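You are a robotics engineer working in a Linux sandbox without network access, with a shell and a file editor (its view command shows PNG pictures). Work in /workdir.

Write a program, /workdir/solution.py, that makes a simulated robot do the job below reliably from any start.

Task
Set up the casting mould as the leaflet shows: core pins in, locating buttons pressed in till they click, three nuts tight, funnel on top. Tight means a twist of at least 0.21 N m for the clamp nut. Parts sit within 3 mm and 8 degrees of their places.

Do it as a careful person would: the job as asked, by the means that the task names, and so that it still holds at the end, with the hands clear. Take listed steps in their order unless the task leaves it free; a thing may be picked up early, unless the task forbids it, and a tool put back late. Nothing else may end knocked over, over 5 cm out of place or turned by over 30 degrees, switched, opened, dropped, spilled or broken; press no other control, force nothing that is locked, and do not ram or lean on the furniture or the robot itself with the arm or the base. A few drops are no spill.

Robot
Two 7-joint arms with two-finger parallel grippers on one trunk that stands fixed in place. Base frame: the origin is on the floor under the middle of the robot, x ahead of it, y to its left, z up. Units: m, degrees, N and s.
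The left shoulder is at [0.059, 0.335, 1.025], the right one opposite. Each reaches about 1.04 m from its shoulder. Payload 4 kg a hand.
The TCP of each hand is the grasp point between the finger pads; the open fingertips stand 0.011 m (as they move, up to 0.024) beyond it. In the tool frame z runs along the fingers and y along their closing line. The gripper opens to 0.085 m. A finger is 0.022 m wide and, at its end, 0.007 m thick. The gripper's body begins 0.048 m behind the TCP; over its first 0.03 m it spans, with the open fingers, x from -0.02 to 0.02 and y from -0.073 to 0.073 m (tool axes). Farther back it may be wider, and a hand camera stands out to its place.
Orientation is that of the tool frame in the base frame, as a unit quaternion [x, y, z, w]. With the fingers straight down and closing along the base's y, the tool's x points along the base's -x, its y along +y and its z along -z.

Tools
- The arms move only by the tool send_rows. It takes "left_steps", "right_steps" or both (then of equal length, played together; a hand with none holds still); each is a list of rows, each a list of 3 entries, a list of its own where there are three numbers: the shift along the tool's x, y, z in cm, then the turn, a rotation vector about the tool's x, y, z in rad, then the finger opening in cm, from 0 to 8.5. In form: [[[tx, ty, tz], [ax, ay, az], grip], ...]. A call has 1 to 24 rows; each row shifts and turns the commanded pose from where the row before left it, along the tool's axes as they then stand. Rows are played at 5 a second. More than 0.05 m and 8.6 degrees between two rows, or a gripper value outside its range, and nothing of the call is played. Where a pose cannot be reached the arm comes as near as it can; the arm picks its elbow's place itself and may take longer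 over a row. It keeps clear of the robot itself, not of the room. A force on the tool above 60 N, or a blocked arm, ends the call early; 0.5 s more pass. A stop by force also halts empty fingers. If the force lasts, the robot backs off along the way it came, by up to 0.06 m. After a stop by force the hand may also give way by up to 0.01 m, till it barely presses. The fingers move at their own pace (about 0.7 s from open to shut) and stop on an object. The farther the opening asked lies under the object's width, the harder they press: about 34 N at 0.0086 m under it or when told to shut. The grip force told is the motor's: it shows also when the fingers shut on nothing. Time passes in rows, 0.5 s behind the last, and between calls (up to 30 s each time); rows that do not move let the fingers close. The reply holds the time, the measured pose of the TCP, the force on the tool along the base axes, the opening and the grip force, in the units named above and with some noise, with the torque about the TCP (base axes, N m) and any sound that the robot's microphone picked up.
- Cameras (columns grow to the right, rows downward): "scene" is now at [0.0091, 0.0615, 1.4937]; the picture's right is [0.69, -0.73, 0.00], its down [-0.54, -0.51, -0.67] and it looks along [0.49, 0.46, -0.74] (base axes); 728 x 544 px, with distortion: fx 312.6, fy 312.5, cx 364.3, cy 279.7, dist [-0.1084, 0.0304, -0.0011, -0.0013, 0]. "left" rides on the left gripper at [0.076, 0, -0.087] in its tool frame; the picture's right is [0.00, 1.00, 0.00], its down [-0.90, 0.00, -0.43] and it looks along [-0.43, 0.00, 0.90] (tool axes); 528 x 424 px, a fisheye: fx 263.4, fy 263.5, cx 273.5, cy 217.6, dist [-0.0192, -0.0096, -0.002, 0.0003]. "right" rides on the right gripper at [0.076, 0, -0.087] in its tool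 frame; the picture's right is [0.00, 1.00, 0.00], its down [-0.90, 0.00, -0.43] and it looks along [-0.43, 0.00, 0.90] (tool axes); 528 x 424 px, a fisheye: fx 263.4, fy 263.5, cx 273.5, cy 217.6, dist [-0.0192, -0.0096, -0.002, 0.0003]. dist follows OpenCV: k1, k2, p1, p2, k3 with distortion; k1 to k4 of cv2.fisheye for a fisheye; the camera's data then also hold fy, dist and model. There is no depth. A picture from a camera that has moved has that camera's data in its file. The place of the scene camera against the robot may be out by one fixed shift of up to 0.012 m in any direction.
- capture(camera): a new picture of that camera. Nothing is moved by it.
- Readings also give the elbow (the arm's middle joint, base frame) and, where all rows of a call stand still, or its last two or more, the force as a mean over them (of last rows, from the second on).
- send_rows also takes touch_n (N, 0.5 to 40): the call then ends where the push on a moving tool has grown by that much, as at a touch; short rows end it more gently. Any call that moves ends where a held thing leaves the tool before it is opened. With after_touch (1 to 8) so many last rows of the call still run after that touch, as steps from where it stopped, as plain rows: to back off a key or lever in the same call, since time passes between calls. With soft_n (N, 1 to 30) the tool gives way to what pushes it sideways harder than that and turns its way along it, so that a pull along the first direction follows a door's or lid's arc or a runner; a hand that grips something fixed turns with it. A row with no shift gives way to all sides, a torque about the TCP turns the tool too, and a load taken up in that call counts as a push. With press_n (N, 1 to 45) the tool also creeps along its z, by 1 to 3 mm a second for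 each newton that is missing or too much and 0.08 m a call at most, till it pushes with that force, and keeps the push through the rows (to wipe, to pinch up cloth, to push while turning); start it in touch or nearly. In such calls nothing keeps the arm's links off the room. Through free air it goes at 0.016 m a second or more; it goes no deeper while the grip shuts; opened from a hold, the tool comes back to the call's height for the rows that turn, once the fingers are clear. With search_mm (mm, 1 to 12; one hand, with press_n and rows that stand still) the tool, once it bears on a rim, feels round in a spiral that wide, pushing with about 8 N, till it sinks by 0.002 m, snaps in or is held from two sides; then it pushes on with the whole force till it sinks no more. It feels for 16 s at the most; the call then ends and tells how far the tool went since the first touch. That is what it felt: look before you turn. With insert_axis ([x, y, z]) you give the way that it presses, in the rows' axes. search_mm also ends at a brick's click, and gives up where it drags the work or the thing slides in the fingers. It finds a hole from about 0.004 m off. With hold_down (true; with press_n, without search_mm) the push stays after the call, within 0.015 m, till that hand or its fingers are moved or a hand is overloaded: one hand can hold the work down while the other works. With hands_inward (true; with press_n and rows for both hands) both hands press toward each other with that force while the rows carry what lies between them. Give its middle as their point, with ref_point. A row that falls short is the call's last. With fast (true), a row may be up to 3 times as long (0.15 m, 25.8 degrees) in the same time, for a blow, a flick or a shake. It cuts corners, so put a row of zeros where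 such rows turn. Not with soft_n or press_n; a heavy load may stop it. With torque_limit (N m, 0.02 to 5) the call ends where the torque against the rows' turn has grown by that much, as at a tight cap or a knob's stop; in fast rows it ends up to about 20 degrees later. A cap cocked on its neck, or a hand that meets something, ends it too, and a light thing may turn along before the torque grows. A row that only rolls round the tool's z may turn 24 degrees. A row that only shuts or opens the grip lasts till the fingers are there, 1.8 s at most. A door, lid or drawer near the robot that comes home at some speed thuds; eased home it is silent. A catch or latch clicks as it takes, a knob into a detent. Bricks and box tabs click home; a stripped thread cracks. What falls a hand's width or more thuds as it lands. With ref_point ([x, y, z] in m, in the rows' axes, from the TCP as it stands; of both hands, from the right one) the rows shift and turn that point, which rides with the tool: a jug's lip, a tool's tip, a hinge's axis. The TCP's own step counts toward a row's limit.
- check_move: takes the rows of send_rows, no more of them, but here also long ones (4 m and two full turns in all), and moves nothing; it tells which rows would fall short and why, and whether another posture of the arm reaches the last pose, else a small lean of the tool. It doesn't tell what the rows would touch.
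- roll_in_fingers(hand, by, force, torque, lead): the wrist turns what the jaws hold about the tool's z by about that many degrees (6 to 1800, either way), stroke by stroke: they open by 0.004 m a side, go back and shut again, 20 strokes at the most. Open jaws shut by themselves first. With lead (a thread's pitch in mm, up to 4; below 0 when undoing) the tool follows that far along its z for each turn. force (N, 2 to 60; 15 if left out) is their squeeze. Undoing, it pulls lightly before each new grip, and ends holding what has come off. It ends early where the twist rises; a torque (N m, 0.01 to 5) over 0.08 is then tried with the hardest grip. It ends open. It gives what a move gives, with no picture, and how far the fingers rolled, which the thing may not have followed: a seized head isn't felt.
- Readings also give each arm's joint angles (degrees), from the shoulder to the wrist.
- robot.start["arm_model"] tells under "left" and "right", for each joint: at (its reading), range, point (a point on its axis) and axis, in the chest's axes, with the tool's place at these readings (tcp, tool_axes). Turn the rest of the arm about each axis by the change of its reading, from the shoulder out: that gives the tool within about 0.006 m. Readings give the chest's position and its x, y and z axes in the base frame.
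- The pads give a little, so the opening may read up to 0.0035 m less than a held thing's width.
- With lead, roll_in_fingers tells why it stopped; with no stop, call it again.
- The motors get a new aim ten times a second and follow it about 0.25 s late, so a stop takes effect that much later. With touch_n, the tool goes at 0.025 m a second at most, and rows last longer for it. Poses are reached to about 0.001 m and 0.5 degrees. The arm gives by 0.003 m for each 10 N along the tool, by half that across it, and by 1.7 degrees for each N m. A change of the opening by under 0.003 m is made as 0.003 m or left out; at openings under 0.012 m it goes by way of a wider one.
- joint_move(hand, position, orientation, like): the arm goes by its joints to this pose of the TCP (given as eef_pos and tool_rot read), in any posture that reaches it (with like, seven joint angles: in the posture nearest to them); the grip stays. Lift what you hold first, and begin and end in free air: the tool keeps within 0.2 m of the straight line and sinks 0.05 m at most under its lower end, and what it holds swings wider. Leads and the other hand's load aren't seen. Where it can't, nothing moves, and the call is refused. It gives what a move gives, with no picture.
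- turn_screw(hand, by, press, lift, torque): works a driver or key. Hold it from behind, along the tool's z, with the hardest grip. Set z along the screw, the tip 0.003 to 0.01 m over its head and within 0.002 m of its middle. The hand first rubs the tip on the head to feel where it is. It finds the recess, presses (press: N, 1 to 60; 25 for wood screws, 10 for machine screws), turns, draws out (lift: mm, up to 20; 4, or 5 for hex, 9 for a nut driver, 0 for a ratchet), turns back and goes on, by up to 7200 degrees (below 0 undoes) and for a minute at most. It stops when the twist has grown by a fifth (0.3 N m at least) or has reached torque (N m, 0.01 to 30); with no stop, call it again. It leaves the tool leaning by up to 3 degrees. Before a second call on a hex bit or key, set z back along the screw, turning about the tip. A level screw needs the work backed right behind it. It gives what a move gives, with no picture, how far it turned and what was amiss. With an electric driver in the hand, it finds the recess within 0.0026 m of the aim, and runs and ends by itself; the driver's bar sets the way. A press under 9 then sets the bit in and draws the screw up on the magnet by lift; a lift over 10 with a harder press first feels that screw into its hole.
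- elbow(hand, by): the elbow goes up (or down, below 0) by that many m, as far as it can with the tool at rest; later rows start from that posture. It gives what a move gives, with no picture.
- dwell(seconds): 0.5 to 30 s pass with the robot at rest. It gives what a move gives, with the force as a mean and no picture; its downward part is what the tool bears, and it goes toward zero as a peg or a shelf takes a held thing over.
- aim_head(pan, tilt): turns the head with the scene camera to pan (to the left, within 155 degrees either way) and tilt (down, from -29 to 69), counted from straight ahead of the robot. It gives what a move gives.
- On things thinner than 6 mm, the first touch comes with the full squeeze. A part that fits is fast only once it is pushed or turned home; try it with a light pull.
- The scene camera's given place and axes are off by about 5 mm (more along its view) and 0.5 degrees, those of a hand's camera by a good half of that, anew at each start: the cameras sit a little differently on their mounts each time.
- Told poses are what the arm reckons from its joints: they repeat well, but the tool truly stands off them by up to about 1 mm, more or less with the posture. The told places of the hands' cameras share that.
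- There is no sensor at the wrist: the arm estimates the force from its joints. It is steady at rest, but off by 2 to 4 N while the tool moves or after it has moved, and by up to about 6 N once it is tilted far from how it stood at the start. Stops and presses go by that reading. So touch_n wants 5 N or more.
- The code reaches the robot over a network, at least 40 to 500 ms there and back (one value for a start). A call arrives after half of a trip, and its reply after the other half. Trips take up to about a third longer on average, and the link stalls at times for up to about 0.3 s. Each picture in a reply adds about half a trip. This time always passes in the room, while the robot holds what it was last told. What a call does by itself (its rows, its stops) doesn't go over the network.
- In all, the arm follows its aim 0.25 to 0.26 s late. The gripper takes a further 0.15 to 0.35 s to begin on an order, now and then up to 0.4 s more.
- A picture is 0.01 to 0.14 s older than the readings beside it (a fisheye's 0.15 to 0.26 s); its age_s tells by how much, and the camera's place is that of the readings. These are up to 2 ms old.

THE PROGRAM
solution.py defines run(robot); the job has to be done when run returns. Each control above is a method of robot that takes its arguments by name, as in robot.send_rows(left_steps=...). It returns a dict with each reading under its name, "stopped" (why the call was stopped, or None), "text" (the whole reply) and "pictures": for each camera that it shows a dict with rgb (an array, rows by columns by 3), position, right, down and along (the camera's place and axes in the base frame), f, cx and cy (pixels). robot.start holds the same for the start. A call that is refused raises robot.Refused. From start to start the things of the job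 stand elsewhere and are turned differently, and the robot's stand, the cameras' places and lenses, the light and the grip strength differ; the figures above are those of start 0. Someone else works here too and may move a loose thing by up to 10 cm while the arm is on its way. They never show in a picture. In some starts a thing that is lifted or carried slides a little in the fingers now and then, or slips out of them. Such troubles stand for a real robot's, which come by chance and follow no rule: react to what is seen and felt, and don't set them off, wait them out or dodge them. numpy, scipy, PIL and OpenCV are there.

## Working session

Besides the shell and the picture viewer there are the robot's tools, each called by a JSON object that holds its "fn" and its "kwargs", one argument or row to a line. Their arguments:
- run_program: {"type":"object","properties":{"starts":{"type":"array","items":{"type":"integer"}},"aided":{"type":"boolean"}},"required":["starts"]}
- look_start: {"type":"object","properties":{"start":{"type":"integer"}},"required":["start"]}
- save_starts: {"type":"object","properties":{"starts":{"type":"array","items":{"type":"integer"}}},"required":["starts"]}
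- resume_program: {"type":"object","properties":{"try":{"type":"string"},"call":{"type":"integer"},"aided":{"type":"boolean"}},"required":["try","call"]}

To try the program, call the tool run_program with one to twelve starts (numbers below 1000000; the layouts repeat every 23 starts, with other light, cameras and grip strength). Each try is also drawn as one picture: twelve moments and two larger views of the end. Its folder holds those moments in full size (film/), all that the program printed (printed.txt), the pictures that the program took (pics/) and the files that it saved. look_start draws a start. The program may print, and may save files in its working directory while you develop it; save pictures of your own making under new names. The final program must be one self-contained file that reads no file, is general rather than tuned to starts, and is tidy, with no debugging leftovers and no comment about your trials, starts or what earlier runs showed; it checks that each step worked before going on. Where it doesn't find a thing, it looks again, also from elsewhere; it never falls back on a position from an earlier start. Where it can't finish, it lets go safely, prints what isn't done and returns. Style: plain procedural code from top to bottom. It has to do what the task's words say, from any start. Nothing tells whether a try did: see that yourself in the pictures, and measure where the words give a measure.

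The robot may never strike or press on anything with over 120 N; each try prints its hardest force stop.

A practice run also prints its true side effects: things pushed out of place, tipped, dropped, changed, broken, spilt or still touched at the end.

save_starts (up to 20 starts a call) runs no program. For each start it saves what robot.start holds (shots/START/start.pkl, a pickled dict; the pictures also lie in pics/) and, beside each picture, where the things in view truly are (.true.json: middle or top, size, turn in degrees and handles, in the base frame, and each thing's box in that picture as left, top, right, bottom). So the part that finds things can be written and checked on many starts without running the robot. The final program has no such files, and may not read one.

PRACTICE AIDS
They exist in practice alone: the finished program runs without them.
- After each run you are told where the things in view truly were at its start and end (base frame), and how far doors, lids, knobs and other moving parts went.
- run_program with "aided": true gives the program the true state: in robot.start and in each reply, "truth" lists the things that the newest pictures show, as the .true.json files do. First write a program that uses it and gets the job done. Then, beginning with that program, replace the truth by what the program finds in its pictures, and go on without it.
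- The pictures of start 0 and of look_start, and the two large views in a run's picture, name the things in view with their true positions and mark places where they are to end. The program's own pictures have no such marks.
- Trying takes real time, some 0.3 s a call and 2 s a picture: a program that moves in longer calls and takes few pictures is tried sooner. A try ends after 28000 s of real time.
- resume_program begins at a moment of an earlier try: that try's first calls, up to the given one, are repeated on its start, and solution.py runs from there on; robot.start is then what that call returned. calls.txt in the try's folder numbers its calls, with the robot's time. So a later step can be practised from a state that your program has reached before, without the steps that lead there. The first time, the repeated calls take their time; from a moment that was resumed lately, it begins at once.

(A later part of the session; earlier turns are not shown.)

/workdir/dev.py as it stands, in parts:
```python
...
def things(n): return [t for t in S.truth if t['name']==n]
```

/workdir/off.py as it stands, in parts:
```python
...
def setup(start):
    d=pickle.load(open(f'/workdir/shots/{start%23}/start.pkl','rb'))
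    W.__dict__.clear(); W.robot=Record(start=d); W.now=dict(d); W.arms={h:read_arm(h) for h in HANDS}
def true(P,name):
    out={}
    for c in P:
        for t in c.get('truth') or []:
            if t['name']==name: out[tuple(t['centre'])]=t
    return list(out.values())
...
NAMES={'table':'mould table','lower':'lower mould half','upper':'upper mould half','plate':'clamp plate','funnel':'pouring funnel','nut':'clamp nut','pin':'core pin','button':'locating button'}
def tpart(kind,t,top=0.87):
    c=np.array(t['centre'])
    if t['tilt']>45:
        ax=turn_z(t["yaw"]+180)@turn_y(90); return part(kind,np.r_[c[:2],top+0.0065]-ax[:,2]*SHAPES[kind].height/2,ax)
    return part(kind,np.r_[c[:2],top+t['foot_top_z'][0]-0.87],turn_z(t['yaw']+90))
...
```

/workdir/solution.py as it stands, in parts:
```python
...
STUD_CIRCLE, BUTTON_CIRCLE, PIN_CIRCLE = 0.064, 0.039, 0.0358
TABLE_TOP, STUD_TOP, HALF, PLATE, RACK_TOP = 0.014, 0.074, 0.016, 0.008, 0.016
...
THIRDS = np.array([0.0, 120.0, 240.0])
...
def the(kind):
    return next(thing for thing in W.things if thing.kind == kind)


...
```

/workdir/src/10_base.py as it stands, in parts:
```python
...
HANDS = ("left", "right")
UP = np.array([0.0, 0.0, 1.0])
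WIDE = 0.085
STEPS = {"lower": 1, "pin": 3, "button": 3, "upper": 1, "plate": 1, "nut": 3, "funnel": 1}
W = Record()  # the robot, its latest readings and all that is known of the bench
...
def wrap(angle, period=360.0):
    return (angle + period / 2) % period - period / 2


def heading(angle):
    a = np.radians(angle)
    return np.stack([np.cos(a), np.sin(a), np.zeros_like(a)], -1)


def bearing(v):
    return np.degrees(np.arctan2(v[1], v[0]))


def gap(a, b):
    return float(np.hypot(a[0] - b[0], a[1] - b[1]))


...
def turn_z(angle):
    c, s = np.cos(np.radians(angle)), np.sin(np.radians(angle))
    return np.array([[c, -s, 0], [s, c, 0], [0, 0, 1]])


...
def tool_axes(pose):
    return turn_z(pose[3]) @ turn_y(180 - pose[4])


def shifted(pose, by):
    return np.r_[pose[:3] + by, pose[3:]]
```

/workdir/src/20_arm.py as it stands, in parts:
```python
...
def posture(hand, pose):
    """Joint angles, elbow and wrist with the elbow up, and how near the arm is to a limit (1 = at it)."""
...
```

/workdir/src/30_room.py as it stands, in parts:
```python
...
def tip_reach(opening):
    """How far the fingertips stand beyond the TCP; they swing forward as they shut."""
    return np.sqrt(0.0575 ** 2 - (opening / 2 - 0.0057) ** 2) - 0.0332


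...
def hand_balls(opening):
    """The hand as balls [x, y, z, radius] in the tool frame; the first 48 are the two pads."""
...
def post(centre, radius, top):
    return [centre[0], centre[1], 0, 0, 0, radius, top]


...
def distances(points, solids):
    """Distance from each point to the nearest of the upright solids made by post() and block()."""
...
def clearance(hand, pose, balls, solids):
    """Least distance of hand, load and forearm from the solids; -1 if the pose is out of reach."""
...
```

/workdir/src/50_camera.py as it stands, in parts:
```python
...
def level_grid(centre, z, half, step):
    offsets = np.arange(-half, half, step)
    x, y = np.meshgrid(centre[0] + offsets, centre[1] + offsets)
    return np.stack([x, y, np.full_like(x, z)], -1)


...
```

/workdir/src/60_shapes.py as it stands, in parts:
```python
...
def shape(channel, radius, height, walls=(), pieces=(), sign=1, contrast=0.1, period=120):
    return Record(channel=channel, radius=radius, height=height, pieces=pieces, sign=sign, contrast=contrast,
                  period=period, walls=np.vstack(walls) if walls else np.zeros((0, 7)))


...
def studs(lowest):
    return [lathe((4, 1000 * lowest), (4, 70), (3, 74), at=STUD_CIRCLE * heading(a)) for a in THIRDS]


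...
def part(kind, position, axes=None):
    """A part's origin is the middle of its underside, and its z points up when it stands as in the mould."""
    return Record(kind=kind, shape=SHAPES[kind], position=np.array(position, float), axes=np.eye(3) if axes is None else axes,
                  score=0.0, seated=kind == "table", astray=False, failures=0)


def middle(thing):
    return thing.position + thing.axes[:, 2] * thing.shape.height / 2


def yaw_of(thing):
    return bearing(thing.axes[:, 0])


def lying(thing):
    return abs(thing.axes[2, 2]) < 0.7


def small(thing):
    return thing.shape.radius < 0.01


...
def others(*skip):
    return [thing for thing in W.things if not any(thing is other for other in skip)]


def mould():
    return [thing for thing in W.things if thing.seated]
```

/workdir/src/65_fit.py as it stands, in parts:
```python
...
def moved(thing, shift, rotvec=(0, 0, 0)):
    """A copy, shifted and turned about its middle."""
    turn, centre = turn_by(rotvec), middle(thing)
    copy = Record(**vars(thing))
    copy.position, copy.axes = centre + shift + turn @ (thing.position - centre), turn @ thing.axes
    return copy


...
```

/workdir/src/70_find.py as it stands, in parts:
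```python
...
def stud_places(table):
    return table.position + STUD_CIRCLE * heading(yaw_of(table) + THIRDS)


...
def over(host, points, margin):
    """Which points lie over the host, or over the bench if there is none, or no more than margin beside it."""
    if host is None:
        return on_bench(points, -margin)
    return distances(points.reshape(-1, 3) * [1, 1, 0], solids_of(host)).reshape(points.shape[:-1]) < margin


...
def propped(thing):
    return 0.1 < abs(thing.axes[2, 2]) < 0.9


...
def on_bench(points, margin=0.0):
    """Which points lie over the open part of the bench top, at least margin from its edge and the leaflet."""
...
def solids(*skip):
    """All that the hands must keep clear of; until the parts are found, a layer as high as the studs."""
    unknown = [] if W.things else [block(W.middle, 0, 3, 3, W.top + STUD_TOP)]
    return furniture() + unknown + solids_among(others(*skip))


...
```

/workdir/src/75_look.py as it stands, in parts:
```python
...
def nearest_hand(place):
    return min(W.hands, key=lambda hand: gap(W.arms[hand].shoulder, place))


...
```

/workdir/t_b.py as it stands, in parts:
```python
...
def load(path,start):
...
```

```bash
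cd /workdir && cat > src/80_plan.py <<'E'


# ---------------------------------------------------------------- planning a pick and place

PAD = 0.011  # half the width of a finger
HOVER = 0.035
# The lowest and the highest level that the pads take, the radius of the hole for one finger, the outer radius.
GRIPS = {"lower": (0.006, HALF, 0.0175, 0.075), "upper": (0.004, HALF, 0.0175, 0.075),
         "plate": (0.0015, PLATE, 0.0182, 0.031), "funnel": (0.024, 0.046, 0, 0.027), "nut": (0.003, 0.014, 0, 0.015),
         "pin": (0.0115, 0.0185, 0, 0.006), "button": (0.0095, 0.016, 0, 0.0065)}
TILTS = (0, 10, -10, 20, -20, 30, -30, -40, -50, -60)


def seat_of(kind, index=0):
    """A part of that kind as it sits in the finished mould."""
    table = the("table")
    circle, first = {"pin": (PIN_CIRCLE, 60), "button": (BUTTON_CIRCLE, 0), "nut": (STUD_CIRCLE, 0)}.get(kind, (0, 0))
    level = {"lower": 0, "plate": 2 * HALF, "nut": 2 * HALF + PLATE, "funnel": 2 * HALF + PLATE}.get(kind, HALF)
    place = circle * heading(yaw_of(table) + first + 120 * index) + (TABLE_TOP + level - SUNK.get(kind, 0)) * UP
    seat = part(kind, table.position + place, table.axes)
    seat.seated = True
    return seat


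def guide_length(seat):
    """How far above its seat a part meets its hole or the studs."""
    return SUNK.get(seat.kind) or W.top + STUD_TOP - seat.position[2]


def with_tip_at(tip, yaw, tilt, opening):
    pose = np.r_[tip, yaw, tilt]
    return shifted(pose, -tip_reach(opening) * tool_axes(pose)[:, 2])


def grasp_upright(thing, turn, tilt, side, along):
    """The hand's pose on an upright part, and the part's width there.

    A ring is taken by its wall on that side of its hole, or the plate by an arm that far along.
    """
    low, high, hole, radius = GRIPS[thing.kind]
    if along:
        hole, radius = 0, 0.011
    yaw, sine, cosine = turn + yaw_of(thing) * (thing.shape.period > 0), np.sin(np.radians(abs(tilt))), np.cos(np.radians(tilt))
    level = low + PAD * sine
    ahead = ((high - level) * sine / cosine + PAD / cosine - PAD * cosine) / 2
    inner = np.sqrt(max(hole ** 2 - (ahead + PAD * cosine) ** 2, 0)) if hole else -radius
    offset = turn_z(yaw) @ [along + np.sign(tilt) * ahead, side * (radius + inner) / 2, level]
    return with_tip_at(thing.position + offset, yaw, tilt, radius - inner), radius - inner


def grasp_lying(thing, turn, tilt, side, along):
    """Like grasp_upright, for a lying pin or button; turn counts from the way its shank points.

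    With side set, the fingers lean towards the shank and leave its end free to stand on.
    """
    form, yaw = thing.shape, turn + bearing(-thing.axes[:, 2])
    sine, cosine = np.sin(np.radians(abs(tilt))), np.cos(np.radians(tilt))
    if side:
        along = np.sign(tilt) * (form.height / 2 - 0.0018 - PAD * cosine)
    skew = abs(np.sin(np.radians(turn)))
    breadth = 2 * form.radius + (form.height - 2 * form.radius) * np.sqrt(skew)
    tip = np.r_[middle(thing)[:2], underside(thing) + 0.001 + PAD * sine] + along * heading(yaw)
    return with_tip_at(tip, yaw, tilt, breadth), breadth


def grasp(thing, choice):
    return (grasp_lying if lying(thing) else grasp_upright)(thing, *choice)


def body_balls(thing):
    """The part as balls [x, y, z, radius] in its own frame."""
    form = thing.shape
    if small(thing):
        return np.array([[0, 0, 0.004, 0.004], [0, 0, 0.012, form.radius], [0, 0, form.height - 0.0065, form.radius]])
    size = min(form.height / 2, 0.012)
    return np.array([[*(r * heading(a))[:2], z, size] for z in {size, form.height - size}
                     for r in np.arange(form.radius - size, 0, -2.5 * size)
                     for a in np.linspace(0, 360, int(3.5 * r / size) + 3, endpoint=False)])


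def underside(thing):
    balls = body_balls(thing)
    return thing.position[2] + (balls[:, :3] @ thing.axes[2] - balls[:, 3]).min()


def in_hand(thing, position, axes):
    """The part as it lies in the frame of a tool at that place."""
    held = Record(thing=thing, position=(thing.position - position) @ axes, axes=axes.T @ thing.axes)
    balls = body_balls(thing)
    held.balls = np.c_[balls[:, :3] @ held.axes.T + held.position, balls[:, 3]]
    return held


def as_held(held, position, axes):
    """A copy of the held part where a tool at that place has it."""
    thing = moved(held.thing, 0)
    thing.position, thing.axes = position + axes @ held.position, axes @ held.axes
    return thing


def upright_pose(held, place, yaw, part_yaw=None):
    """The hand's pose, at about that yaw, that has the held part upright at the place."""
    pose = np.r_[0, 0, 0, yaw, np.degrees(np.arctan2(-held.axes[0, 2], -held.axes[2, 2]))]
    if part_yaw is not None:
        pose[3] += wrap(part_yaw - bearing(tool_axes(pose) @ held.axes[:, 0]), 120)
    return shifted(pose, place - tool_axes(pose) @ held.position)


def seating_pose(held, seat, yaw):
    return upright_pose(held, seat.position, yaw, yaw_of(seat) if seat.shape.period else None)


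def laying_pose(grip, place, yaw):
    """The hand's pose that lays a part on the bench at the place just as it lay before."""
    pose = np.r_[0, 0, 0, yaw, grip.pose[4]]
    thing = as_held(grip.held, pose[:3], tool_axes(pose))
    return shifted(pose, place - np.r_[middle(thing)[:2], underside(thing)])


def rating(hand, pose, opening, rise, around):
    """How awkward it is to come down from rise above to the pose with that opening; inf if it cannot be done."""
    strain = posture(hand, pose).strain
    if strain < 0.98:
        strain = max(strain, posture(hand, shifted(pose, rise * UP)).strain)
    if strain >= 0.98:
        return np.inf
    balls = hand_balls(opening)
    over_bench = ((balls[48:, :3] @ tool_axes(pose)[2] + pose[2]) - balls[48:, 3]).min() - W.top
    room = clearance(hand, pose, balls, around)
    if room < 0.0005 or over_bench < 0.003:
        return np.inf
    return 4 * max(strain - 0.88, 0) + 100 * max(0.006 - room, 0) + 10 * max(0.025 - room, 0)


def choices(thing):
    """The grasps worth trying on the part, as (turn, tilt, side, along), each with how much worse it holds."""
    if lying(thing):
        leans = () if propped(thing) else (20, 25, 30, 60, 70)
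        return ([((turn, lean * sign, 1, 0), 0.005 * abs(lean - 30)) for turn, sign in ((0, 1), (180, -1)) for lean in leans]
                + [((turn, tilt, 0, along), 0.02 * abs(tilt) + 0.015 * abs(wrap(turn, 180)) + 100 * abs(along))
                   for turn in range(0, 360, 15) for tilt in (0, 15, -15, -30, -45) for along in (0, -0.006, 0.006)])
    if not thing.shape.period:
        return [((turn, tilt, 0, 0), 0.02 * abs(tilt)) for turn in range(0, 360, 15) for tilt in TILTS]
    skews = (0,) if thing.kind == "plate" else (0, -10, 10, -20, 20)
    found = [((third + 60 + skew - 90 * side, tilt, side, 0), 0.02 * abs(tilt) + 0.002 * abs(skew))
             for third, skew, side, tilt in product(THIRDS, skews, (-1, 1), TILTS[:7])]
    if thing.kind == "plate":
        found += [((third + turn, tilt, 0, along), 0.6 + 0.02 * abs(tilt))
                  for third, (turn, along), tilt in product(THIRDS, ((0, 0.045), (180, -0.045)), TILTS[:8])]
    return found


def grips(thing):
    """All the grips that a hand can take on the part, the handiest first; after a failure, some are left out."""
    around, found = solids(thing, *beneath(thing))[1:], []
    for (choice, cost), hand in product(choices(thing), W.hands):
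        grip = Record(hand=hand, choice=choice)
        grip.pose, grip.width = grasp(thing, choice)
        grip.opening = min(grip.width + (0.01 if small(thing) else 0.014), WIDE)
        grip.cost = cost + rating(hand, grip.pose, grip.opening, HOVER, around) + 0.3 * thing.failures * W.chance.random()
        if np.isfinite(grip.cost):
            grip.held = in_hand(thing, grip.pose[:3], tool_axes(grip.pose))
            found.append(grip)
    return sorted(found, key=lambda grip: grip.cost)


def beneath(thing):
    """The things that the part rests on or in."""
    level = underside(thing) + SUNK.get(thing.kind, 0) * (not lying(thing))
    return [host for host in others(thing) if host.shape.period and host.kind != "table" and thing.position[2] > W.top + 0.003
            and over(host, middle(thing), 0.003) and host.position[2] + host.shape.height < level + 0.002]


def cheapest(goal, usable, targets, cost_of):
    """The cheapest move of all grips and their (place, yaw) targets, trying no more grips than needed; or None."""
    best = Record(cost=np.inf)
    for grip in usable:
        for place, yaw in targets(grip) if grip.cost < best.cost else ():
            cost = grip.cost + cost_of(grip, place, yaw)
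            if cost < best.cost:
                best = Record(goal=goal, grip=grip, place=place, yaw=yaw, cost=cost)
    return best if np.isfinite(best.cost) else None


def around_seat(seat, *skip):
    """What a hand at the seat must keep clear of: all but the rings below it and the stud that it sits on."""
    studs_beside = [post(stud, 0.0045, W.top + STUD_TOP) for stud in stud_places(the("table")) if gap(stud, seat.position) > 0.01]
    return solids(*skip, *[thing for thing in mould() if thing.shape.period]) + studs_beside


def plan_to_seat(thing, seat, usable):
    around, rated = around_seat(seat, thing), {}

    def cost_of(grip, place, yaw):
        turn, *rest = grip.choice
        key = (grip.hand, yaw, turn % 120 if seat.shape.period else 0, *rest)
        if key not in rated:
            rated[key] = rating(grip.hand, seating_pose(grip.held, seat, yaw), grip.opening, guide_length(seat) + 0.02, around)
        return rated[key]

    targets = [(seat.position, yaw) for yaw in range(0, 360, seat.shape.period or 15)]
    limit = 20 if thing.kind == "button" else 40
    return cheapest("seat", [grip for grip in usable if abs(grip.pose[4]) <= limit], lambda grip: targets, cost_of)


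def free_spots(thing, hand):
    """Roomy and handy places on the bench for the part, well apart, each with its cost."""
    spots = level_grid(W.bench.centre, W.top, 0.45, 0.015).reshape(-1, 3)
    spots = spots[on_bench(spots, max(thing.shape.radius, 0.035))]
    room = distances(spots, solids()[1:]) - thing.shape.radius
    far = [np.linalg.norm((spots - W.arms[h].shoulder)[:, :2], axis=1) for h in (nearest_hand(the("table").position), hand)]
    edge = sum(~on_bench(spots, margin) for margin in (0.05, 0.065, 0.08))
    cost = (15 * np.maximum(0.045 - room, 0) + 15 * np.maximum(far[0] - 0.62, 0) + 2 * np.maximum(far[1] - 0.62, 0)
            + 0.15 * edge + 0.3 * np.linalg.norm(spots - thing.position, axis=1))
    cost[room < 0.006] = np.inf
    found = {}
    while len(found) < 14 and np.isfinite(cost.min()):
        spot = spots[cost.argmin()]
        found[tuple(spot)] = cost.min()
        cost[np.linalg.norm(spots - spot, axis=1) < 0.035] = np.inf
    return found


def plan_to_bench(goal, thing, usable):
    """The best way to "stand" or "lay" the part where it is handier, or None."""
    around, rated = solids(thing)[1:], {}
    spots = {hand: free_spots(thing, hand) for hand in W.hands}

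    def cost_of(grip, place, yaw):
        turn, *rest = grip.choice
        key = (grip.hand, place, yaw, turn * lying(thing), *rest)
        if key not in rated:
            pose = upright_pose(grip.held, place, yaw) if goal == "stand" else laying_pose(grip, place, yaw)
            rated[key] = spots[grip.hand][place] + rating(grip.hand, pose, grip.opening, HOVER, around)
            if goal == "lay" and np.isfinite(rated[key]):
                laid = as_held(grip.held, pose[:3], tool_axes(pose))
                next_grasp = grasp_lying(laid, 0, 30, 1, 0)[0]
                rated[key] += min(2, rating(nearest_hand(the("table").position), next_grasp, 0.023, HOVER, around))
        return rated[key]

    return cheapest(goal, usable, lambda grip: product(spots[grip.hand], range(0, 360, 20)), cost_of)


def plan(thing, seat):
    """The next move of the part: to its seat if that can be done, else upright or at least into the open; or None."""
    usable = grips(thing)
    if not lying(thing):
        return plan_to_seat(thing, seat, usable) or plan_to_bench("stand", thing, usable)
    return (plan_to_bench("stand", thing, [grip for grip in usable if grip.choice[2]])
            or plan_to_bench("lay", thing, [grip for grip in usable if not grip.choice[2]][:12]))
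E
cat > t_plan.py <<'E'
from off import *
import json
def world(s):
    setup(s); T={}
    for f in glob.glob(f'/workdir/shots/{s}/pics/*.true.json'):
        for t in json.load(open(f))['things']: T[(t['name'],tuple(t['centre']))]=t
    W.things=[]; W.top=0.87; W.chance=np.random.default_rng(0)
    for k,n in NAMES.items():
        for t in T.values():
            if t['name']==n:
                p=tpart(k,t)
                if k=='plate': p.position+=0.0135*heading(t['yaw']-90)
                W.things.append(p)
                if k=='table': yaw=t['yaw']
    yaw,o=min(((-90,(0.535,0.39)),(180,(0.39,-0.535)),(-135,(0.619,-0.138))),key=lambda a:gap(a[1],the('table').position)); o=np.r_[o,0.87]
    R=turn_z(yaw); W.middle=o
    W.bench=Record(centre=o+R@[-0.14,0.065,0],yaw=yaw,half=np.array([0.3,0.29]),leaflet=(-0.28,0.14,0.109))
    W.things.append(part('rack',o+R@[0.016,-0.143,0],R))
    W.hands=[h for h in HANDS if gap(W.arms[h].shoulder,the('lower').position)<0.85]
    return R,o
def do(t,p,seat):
    pose={'seat':lambda:seating_pose(p.grip.held,seat,p.yaw),'stand':lambda:upright_pose(p.grip.held,p.place,p.yaw),'lay':lambda:laying_pose(p.grip,p.place,p.yaw)}[p.goal]()
    print('%s%s%d%s(%.1f)'%(p.grip.hand[0].upper(),p.goal[:2],p.grip.pose[4],'/%d'%p.grip.choice[0] if p.goal=='lay' else 'a'*bool(p.grip.choice[3]),p.cost),end=' ')
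    n=as_held(p.grip.held,pose[:3],tool_axes(pose)); t.position,t.axes=n.position,n.axes
if __name__=='__main__':
  for s in map(int,sys.argv[1:]):
    R,o=world(s); print('==',s,len(W.hands),end=' ')
    t0=time.time()
    for kind in STEPS:
        for i,t in enumerate([t for t in W.things if t.kind==kind]):
            seat=seat_of(kind,i); print('|',kind[:3],end=' ') if i==0 else print(',',end='')
            for n in range(5):
                p=plan(t,seat)
                if p is None: print('FAIL',((t.position-o)@R*1000)[:2],end=' '); break
                do(t,p,seat)
                if p.goal=='seat': break
            t.position,t.axes,t.seated=seat.position,seat.axes,True
    print('%.0fs'%(time.time()-t0),flush=True)
E
(timeout 570 python3 t_plan.py $(seq 0 11) > /tmp/o1.txt 2>&1 &  timeout 570 python3 t_plan.py $(seq 12 22) > /tmp/o2.txt 2>&1; wait); cat /tmp/o1.txt /tmp/o2.txt
```

```text
== 0 1 | low Lse0(0.0) | pin Lse0(0.0) ,Lse0(0.7) ,Lse0(0.0) | but Lla0/330(1.1) Lst30(0.0) Lse0(0.2) ,Lla0/180(0.5) Lst30(0.1) Lse0(0.2) ,Lla0/0(0.1) Lst30(0.1) Lse0(0.2) | upp Lse0(0.0) | pla Lse0(0.5) | nut Lse10(0.4) ,Lse-10(0.2) ,Lse0(0.0) | fun Lse0(0.1) 8s
== 1 1 | low Rse0(0.0) | pin Rse10(0.2) ,Rse0(0.0) ,Rse10(0.2) | but Rst30(0.0) Rse0(0.2) ,Rst30(0.3) Rse0(0.2) ,Rla0/0(0.2) Rst30(0.0) Rse0(0.2) | upp Rse0(0.0) | pla Rse-20(0.7) | nut Rse0(0.0) ,Rse0(0.2) ,Rse10(0.3) | fun Rse0(0.1) 5s
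== 2 2 | low Rse-10(0.2) | pin Lse-40(0.9) ,Rse0(0.1) ,Rse0(0.1) | but Lst30(0.4) Rse0(0.2) ,Rst30(0.4) Rse0(0.2) ,Rse0(0.2) | upp Rse-20(0.5) | pla Lse-20(0.7) | nut Rse0(0.3) ,Rse0(0.0) ,Rse0(0.1) | fun Rse0(0.3) 6s
== 3 2 | low Rse-10(0.2) | pin Rse0(0.1) ,Rse0(0.1) ,Rse0(0.1) | but Rst25(1.0) Rse0(0.2) ,Rst30(0.8) Rse0(0.2) ,Rst30(0.6) Rse0(0.2) | upp Rse-20(0.5) | pla Lse30(0.9) | nut Rse0(0.0) ,Rse0(0.0) ,Rse-20(0.4) | fun Rse0(0.1) 5s
== 4 2 | low Rse-10(0.2) | pin Rse0(0.1) ,Rse0(0.0) ,Rse0(0.3) | but Rla0/0(0.5) Rst30(0.7) Rse0(0.2) ,Rst30(0.7) Rse0(0.2) ,Rla0/180(0.4) Rst30(0.6) Rse0(0.2) | upp Rse-20(0.5) | pla Lse30(0.9) | nut Rse0(0.0) ,Rse0(0.2) ,Rse0(0.0) | fun Rse0(0.2) 11s
== 5 2 | low Rse-10(0.2) | pin Rse0(0.1) ,Rse-30(1.0) ,Rse0(0.0) | but Lla-15/60(3.1) Rst30(0.9) Rse0(0.2) ,Lst30(0.5) Rse0(0.2) ,Rst30(0.6) Rse0(0.2) | upp Rse-20(0.5) | pla Lse-20(0.7) | nut Rse0(0.0) ,Rse10(0.3) ,Rse0(0.0) | fun Rse0(0.1) 9s
== 6 2 | low Rse10(0.2) | pin Rse0(0.1) ,Rse0(0.0) ,Rse0(0.1) | but Rst25(0.9) Rse0(0.3) ,Lla0/135(1.7) Rst30(0.8) Rse0(0.2) ,Rst25(0.7) Rse0(0.2) | upp Rse-20(0.5) | pla Lse-20(0.9) | nut Rse0(0.2) ,Rse-10(0.2) ,Rse0(0.0) | fun Rse0(0.1) 11s
== 7 2 | low Rse-10(0.2) | pin Rse0(0.0) ,Rse0(0.1) ,Rse0(0.0) | but Rst30(0.6) Rse0(0.2) ,Rst30(0.5) Rse0(0.2) ,Rla0/165(0.8) Rst30(0.7) Rse0(0.2) | upp Rse-20(0.5) | pla Lse-20(0.7) | nut Rse10(0.2) ,Rse10(0.3) ,Rse0(0.0) | fun Rse0(0.1) 10s
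== 8 2 | low Rse-10(0.2) | pin Rse-30(1.0) ,Rse0(0.1) ,Rse0(0.0) | but FAIL [-329.29 -155.39] ,Rst30(1.2) Rse0(0.2) ,Rst30(0.6) Rse0(0.2) | upp Rse-20(0.5) | pla Lse-20(0.8) | nut Rse0(0.0) ,Rse-10(0.2) ,Rse10(0.2) | fun Rse0(0.1) 7s
== 9 2 | low Rse-10(0.2) | pin Rse0(0.1) ,Rse-30(1.0) ,Rse0(0.0) | but Rla0/60(1.8) Rst30(0.9) Rse0(0.3) ,Lla0/60(1.7) Rst30(0.9) Rse0(0.2) ,Lla0/0(0.7) Lst25(0.9) Rse0(0.5) | upp Rse-20(0.5) | pla Lse-20(0.7) | nut Rse0(0.1) ,Rse10(0.2) ,Rse0(0.0) | fun Rse0(0.1) 19s
== 10 2 | low Rse-10(0.2) | pin Rse0(0.0) ,Rse0(0.1) ,Rse0(0.0) | but Lst25(1.2) Rse0(0.2) ,Rst30(0.5) Rse0(0.2) ,Rst30(0.6) Rse0(0.2) | upp Rse-20(0.5) | pla Lse-20(0.7) | nut Rse0(0.0) ,Rse0(0.0) ,Rse10(0.4) | fun Rse20(0.5) 8s
== 11 2 | low Rse-10(0.2) | pin Rse0(0.1) ,Rse0(0.0) ,Rse-10(0.2) | but Lst30(0.6) Rse0(0.2) ,Rst30(0.4) Rse0(0.2) ,Rla0/330(1.3) Rst30(0.6) Rse0(0.2) | upp Rse-20(0.5) | pla Lse-30(0.9) | nut Rse20(0.5) ,Rse0(0.0) ,Rse0(0.0) | fun Rse10(0.3) 9s
== 12 2 | low Rse-10(0.2) | pin Lse-30(0.7) ,Rse-20(1.1) ,Rse0(0.0) | but Lla0/45(1.5) Rst30(0.8) Rse0(0.2) ,Rst30(0.6) Rse0(0.2) ,Lst30(0.6) Rse0(0.2) | upp Rse-20(0.5) | pla Lse-20(0.7) | nut Rse10(0.3) ,Rse0(0.0) ,Rse0(0.0) | fun Rse0(0.1) 10s
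== 13 2 | low Rse-10(0.2) | pin Rse0(0.0) ,Rse0(0.1) ,Rse0(0.0) | but Lst30(0.4) Rse0(0.2) ,Lla0/30(1.5) Lst30(0.7) Rse0(0.2) ,Rst30(0.6) Rse0(0.2) | upp Rse-20(0.5) | pla Lse-20(0.7) | nut Rse0(0.0) ,Rse10(0.3) ,Rse-10(0.2) | fun Rse0(0.1) 12s
== 14 2 | low Rse-10(0.2) | pin Rse0(0.1) ,Rse0(0.0) ,Rse0(0.1) | but Rla-45/330(2.1) Lst30(0.4) Rse0(0.2) ,Lst30(0.4) Rse0(0.2) ,Lst25(1.2) Rse0(0.2) | upp Rse-20(0.5) | pla Lse-20(0.7) | nut Rse0(0.1) ,Rse0(0.1) ,Rse10(0.2) | fun Rse0(0.1) 9s
== 15 2 | low Rse-10(0.2) | pin Rse0(0.0) ,Rse0(0.0) ,Rse0(0.1) | but Rse0(0.2) ,Lla0/210(1.8) Lst30(0.7) Rse0(0.3) ,Rla-15/0(1.0) Lst30(0.8) Rse0(0.3) | upp Rse-20(0.5) | pla Lse-30(0.9) | nut Rse10(0.2) ,Rse-10(0.2) ,Rse0(0.0) | fun Rse0(0.1) 14s
== 16 2 | low Rse-10(0.2) | pin Rse-30(1.0) ,Rse0(0.1) ,Rse0(0.2) | but Lst30(0.6) Rse0(0.2) ,Rst30(0.4) Rse0(0.2) ,Rst30(0.5) Rse0(0.2) | upp Rse-20(0.5) | pla Lse-20(0.7) | nut Rse0(0.0) ,Rse-10(0.3) ,Rse0(0.0) | fun Rse0(0.1) 7s
== 17 1 | low Rse0(0.0) | pin Rse0(0.1) ,Rse0(0.1) ,Rse0(0.3) | but Rst25(0.4) Rse0(0.2) ,Rst30(0.2) Rse0(0.2) ,Rla0/15(0.4) Rst30(0.0) Rse0(0.2) | upp Rse0(0.0) | pla Rse0(0.5) | nut Rse0(0.0) ,Rse0(0.0) ,Rse10(0.3) | fun Rse0(0.1) 6s
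== 18 2 | low Rse-10(0.2) | pin Rse0(0.0) ,Rse0(0.2) ,Rse-10(0.3) | but Rst30(0.2) Rse0(0.2) ,Rst25(0.3) Rse0(0.2) ,Rst30(0.2) Rse0(0.2) | upp Rse-20(0.5) | pla FAIL [-372.88   37.48] | nut Rse0(0.0) ,Rse0(0.1) ,Rse10(0.2) | fun Rse0(0.1) 7s
== 19 2 | low Rse-10(0.2) | pin Rse0(0.0) ,Rse0(0.0) ,Rse0(0.1) | but Rla0/210(1.1) Rst30(0.7) Rse0(0.2) ,Rla0/0(0.6) Rst30(0.7) Rse0(0.2) | upp Rse-20(0.5) | pla Lse-20(0.7) | nut Rse0(0.0) ,Rse0(0.0) ,Rse0(0.0) | fun Rse10(0.3) 12s
== 20 2 | low Rse-10(0.2) | pin Rse30(1.1) ,Rse0(0.0) ,Rse0(0.0) | but Lst30(0.6) Rse0(0.2) ,Lst30(0.5) Rse0(0.2) | upp Rse-20(0.5) | pla Lse-20(0.7) | nut Rse-10(0.2) ,Rse0(0.1) ,Rse0(0.0) | fun Rse0(0.1) 7s
== 21 2 | low Rse-10(0.2) | pin Rse0(0.0) ,Rse0(0.0) ,Rse0(0.1) | but Rst30(0.7) Rse0(0.2) ,Rst30(0.8) Rse0(0.2) ,Rla0/0(0.6) Rst30(0.6) Rse0(0.2) | upp Rse-20(0.5) | pla Lse-20(0.7) | nut Rse0(0.0) ,Rse0(0.1) ,Rse20(0.4) | fun Rse0(0.1) 13s
== 22 1 | low Lse0(0.0) | pin Lse0(0.7) ,Lse0(0.0) ,Lse0(0.0) | but Lla0/0(0.1) Lst30(0.1) Lse0(0.2) ,Lla0/165(0.5) Lst30(0.2) Lse0(0.2) ,Lla0/0(0.1) Lst30(0.2) Lse0(0.2) | upp Lse0(0.0) | pla Lse0(0.5) | nut Lse0(0.2) ,Lse20(0.5) ,Lse20(0.4) | fun Lse0(0.1) 8s
```

```bash
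cd /workdir && cat > t_s.py <<'E'
from t_plan import *
R,o=world(18); t=the('plate'); print(t.position,yaw_of(t),W.arms['left'].lengths, bearing(t.position-W.arms['left'].shoulder))
W.things=[x for x in W.things if x.kind in('plate','table','rack')]
around=solids(t)[1:]; out=[]
for third,tilt in product(THIRDS,range(-60,61,5)):
    for ch in [(third+60+sk-90*s,tilt,s,0) for s in (-1,1) for sk in (0,-10,10)]+[(third,tilt,0,0.045),(third+180,tilt,0,-0.045),(third,tilt,0,0.062),(third+180,tilt,0,-0.062)]:
        p,w=grasp(t,ch); P=posture('left',p)
        if P.strain<1.02: out.append((round(P.strain,3),round(posture('left',shifted(p,HOVER*UP)).strain,3),ch,round(wrap(p[3])),rating('left',p,w+0.014,HOVER,around),P.joints.round()))
for x in sorted(out,key=lambda x:x[0])[:20]: print(x)
E
python3 t_s.py; python3 -c "
import pickle;d=pickle.load(open('/workdir/shots/18/start.pkl','rb'));print(d['arm_model']['left']['range'])"
```

```text
[0.91 0.1  0.87] 108.0 [np.float64(0.42078954359632087), np.float64(0.31438597296953313), np.float64(0.30950027463638863)] -15.222091545606704
(np.float64(0.696), np.float64(0.706), (np.float64(390.0), -60, -1, 0), 138, 0.18061380309925296, array([  2.,  65.,   0.,  55., -79.,  34., 100.]))
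(np.float64(0.696), np.float64(0.706), (np.float64(210.0), 60, 1, 0), -42, inf, array([  2.,  65.,   0.,  55., -79.,  34., -80.]))
(np.float64(0.753), np.float64(0.768), (np.float64(390.0), -55, -1, 0), 138, 0.18314106469186936, array([  3.,  65.,   0.,  50., -64.,  35.,  84.]))
(np.float64(0.753), np.float64(0.768), (np.float64(210.0), 55, 1, 0), -42, inf, array([  3.,  65.,   0.,  50., -64.,  35., -96.]))
(np.float64(0.76), np.float64(0.725), (np.float64(80.0), -55, 1, 0), -172, 0, array([ 26.,  63.,   0.,  54.,  67.,  30., -85.]))
(np.float64(0.76), np.float64(0.725), (np.float64(260.0), 55, -1, 0), 8, inf, array([26., 63.,  0., 54., 67., 30., 95.]))
(np.float64(0.765), np.float64(0.754), (np.float64(80.0), -60, 1, 0), -172, 0, array([  27.,   63.,    0.,   59.,   84.,   30., -103.]))
(np.float64(0.765), np.float64(0.754), (np.float64(260.0), 60, -1, 0), 8, inf, array([27., 63.,  0., 59., 84., 30., 77.]))
(np.float64(0.775), np.float64(0.795), (np.float64(80.0), -50, 1, 0), -172, 0, array([ 26.,  64.,   0.,  48.,  50.,  34., -68.]))
(np.float64(0.775), np.float64(0.795), (np.float64(260.0), 50, -1, 0), 8, 0, array([ 26.,  64.,   0.,  48.,  50.,  34., 112.]))
(np.float64(0.791), np.float64(0.816), (np.float64(400.0), -45, -1, 0), 148, 0.05074077743802724, array([  8.,  62.,   0.,  47., -33.,  33.,  46.]))
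(np.float64(0.804), np.float64(0.813), (np.float64(90.0), -60, 1, 0), -162, 0, array([ 30.,  69.,   0.,  46.,  71.,  43., -95.]))
(np.float64(0.804), np.float64(0.813), (np.float64(270.0), 60, -1, 0), 18, inf, array([30., 69.,  0., 46., 71., 43., 85.]))
(np.float64(0.815), np.float64(0.839), (np.float64(220.0), 45, 1, 0), -32, 0.05074077743802724, array([   8.,   62.,    0.,   47.,  -33.,   33., -134.]))
(np.float64(0.821), np.float64(0.841), (np.float64(390.0), -50, -1, 0), 138, 0.1855706091485984, array([  4.,  65.,   0.,  44., -50.,  38.,  69.]))
(np.float64(0.821), np.float64(0.841), (np.float64(210.0), 50, 1, 0), -42, 0.1855706091485973, array([   4.,   65.,    0.,   44.,  -50.,   38., -111.]))
(np.float64(0.854), np.float64(0.869), (np.float64(90.0), -55, 1, 0), -162, 0, array([ 29.,  69.,   0.,  41.,  60.,  44., -82.]))
(np.float64(0.854), np.float64(0.869), (np.float64(270.0), 55, -1, 0), 18, inf, array([29., 69.,  0., 41., 60., 44., 98.]))
(np.float64(0.857), np.float64(0.882), (np.float64(80.0), -45, 1, 0), -172, np.float64(0.007363183615643809), array([ 25.,  65.,   0.,  41.,  36.,  40., -54.]))
(np.float64(0.857), np.float64(0.882), (np.float64(260.0), 45, -1, 0), 8, np.float64(0.007363183615643809), array([ 25.,  65.,   0.,  41.,  36.,  40., 126.]))
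[[-175.0, 175.0], [-126.0, 126.0], [-175.0, 175.0], [2.0, 145.0], [-175.0, 175.0], [-117.0, 117.0], [-175.0, 175.0]]
```

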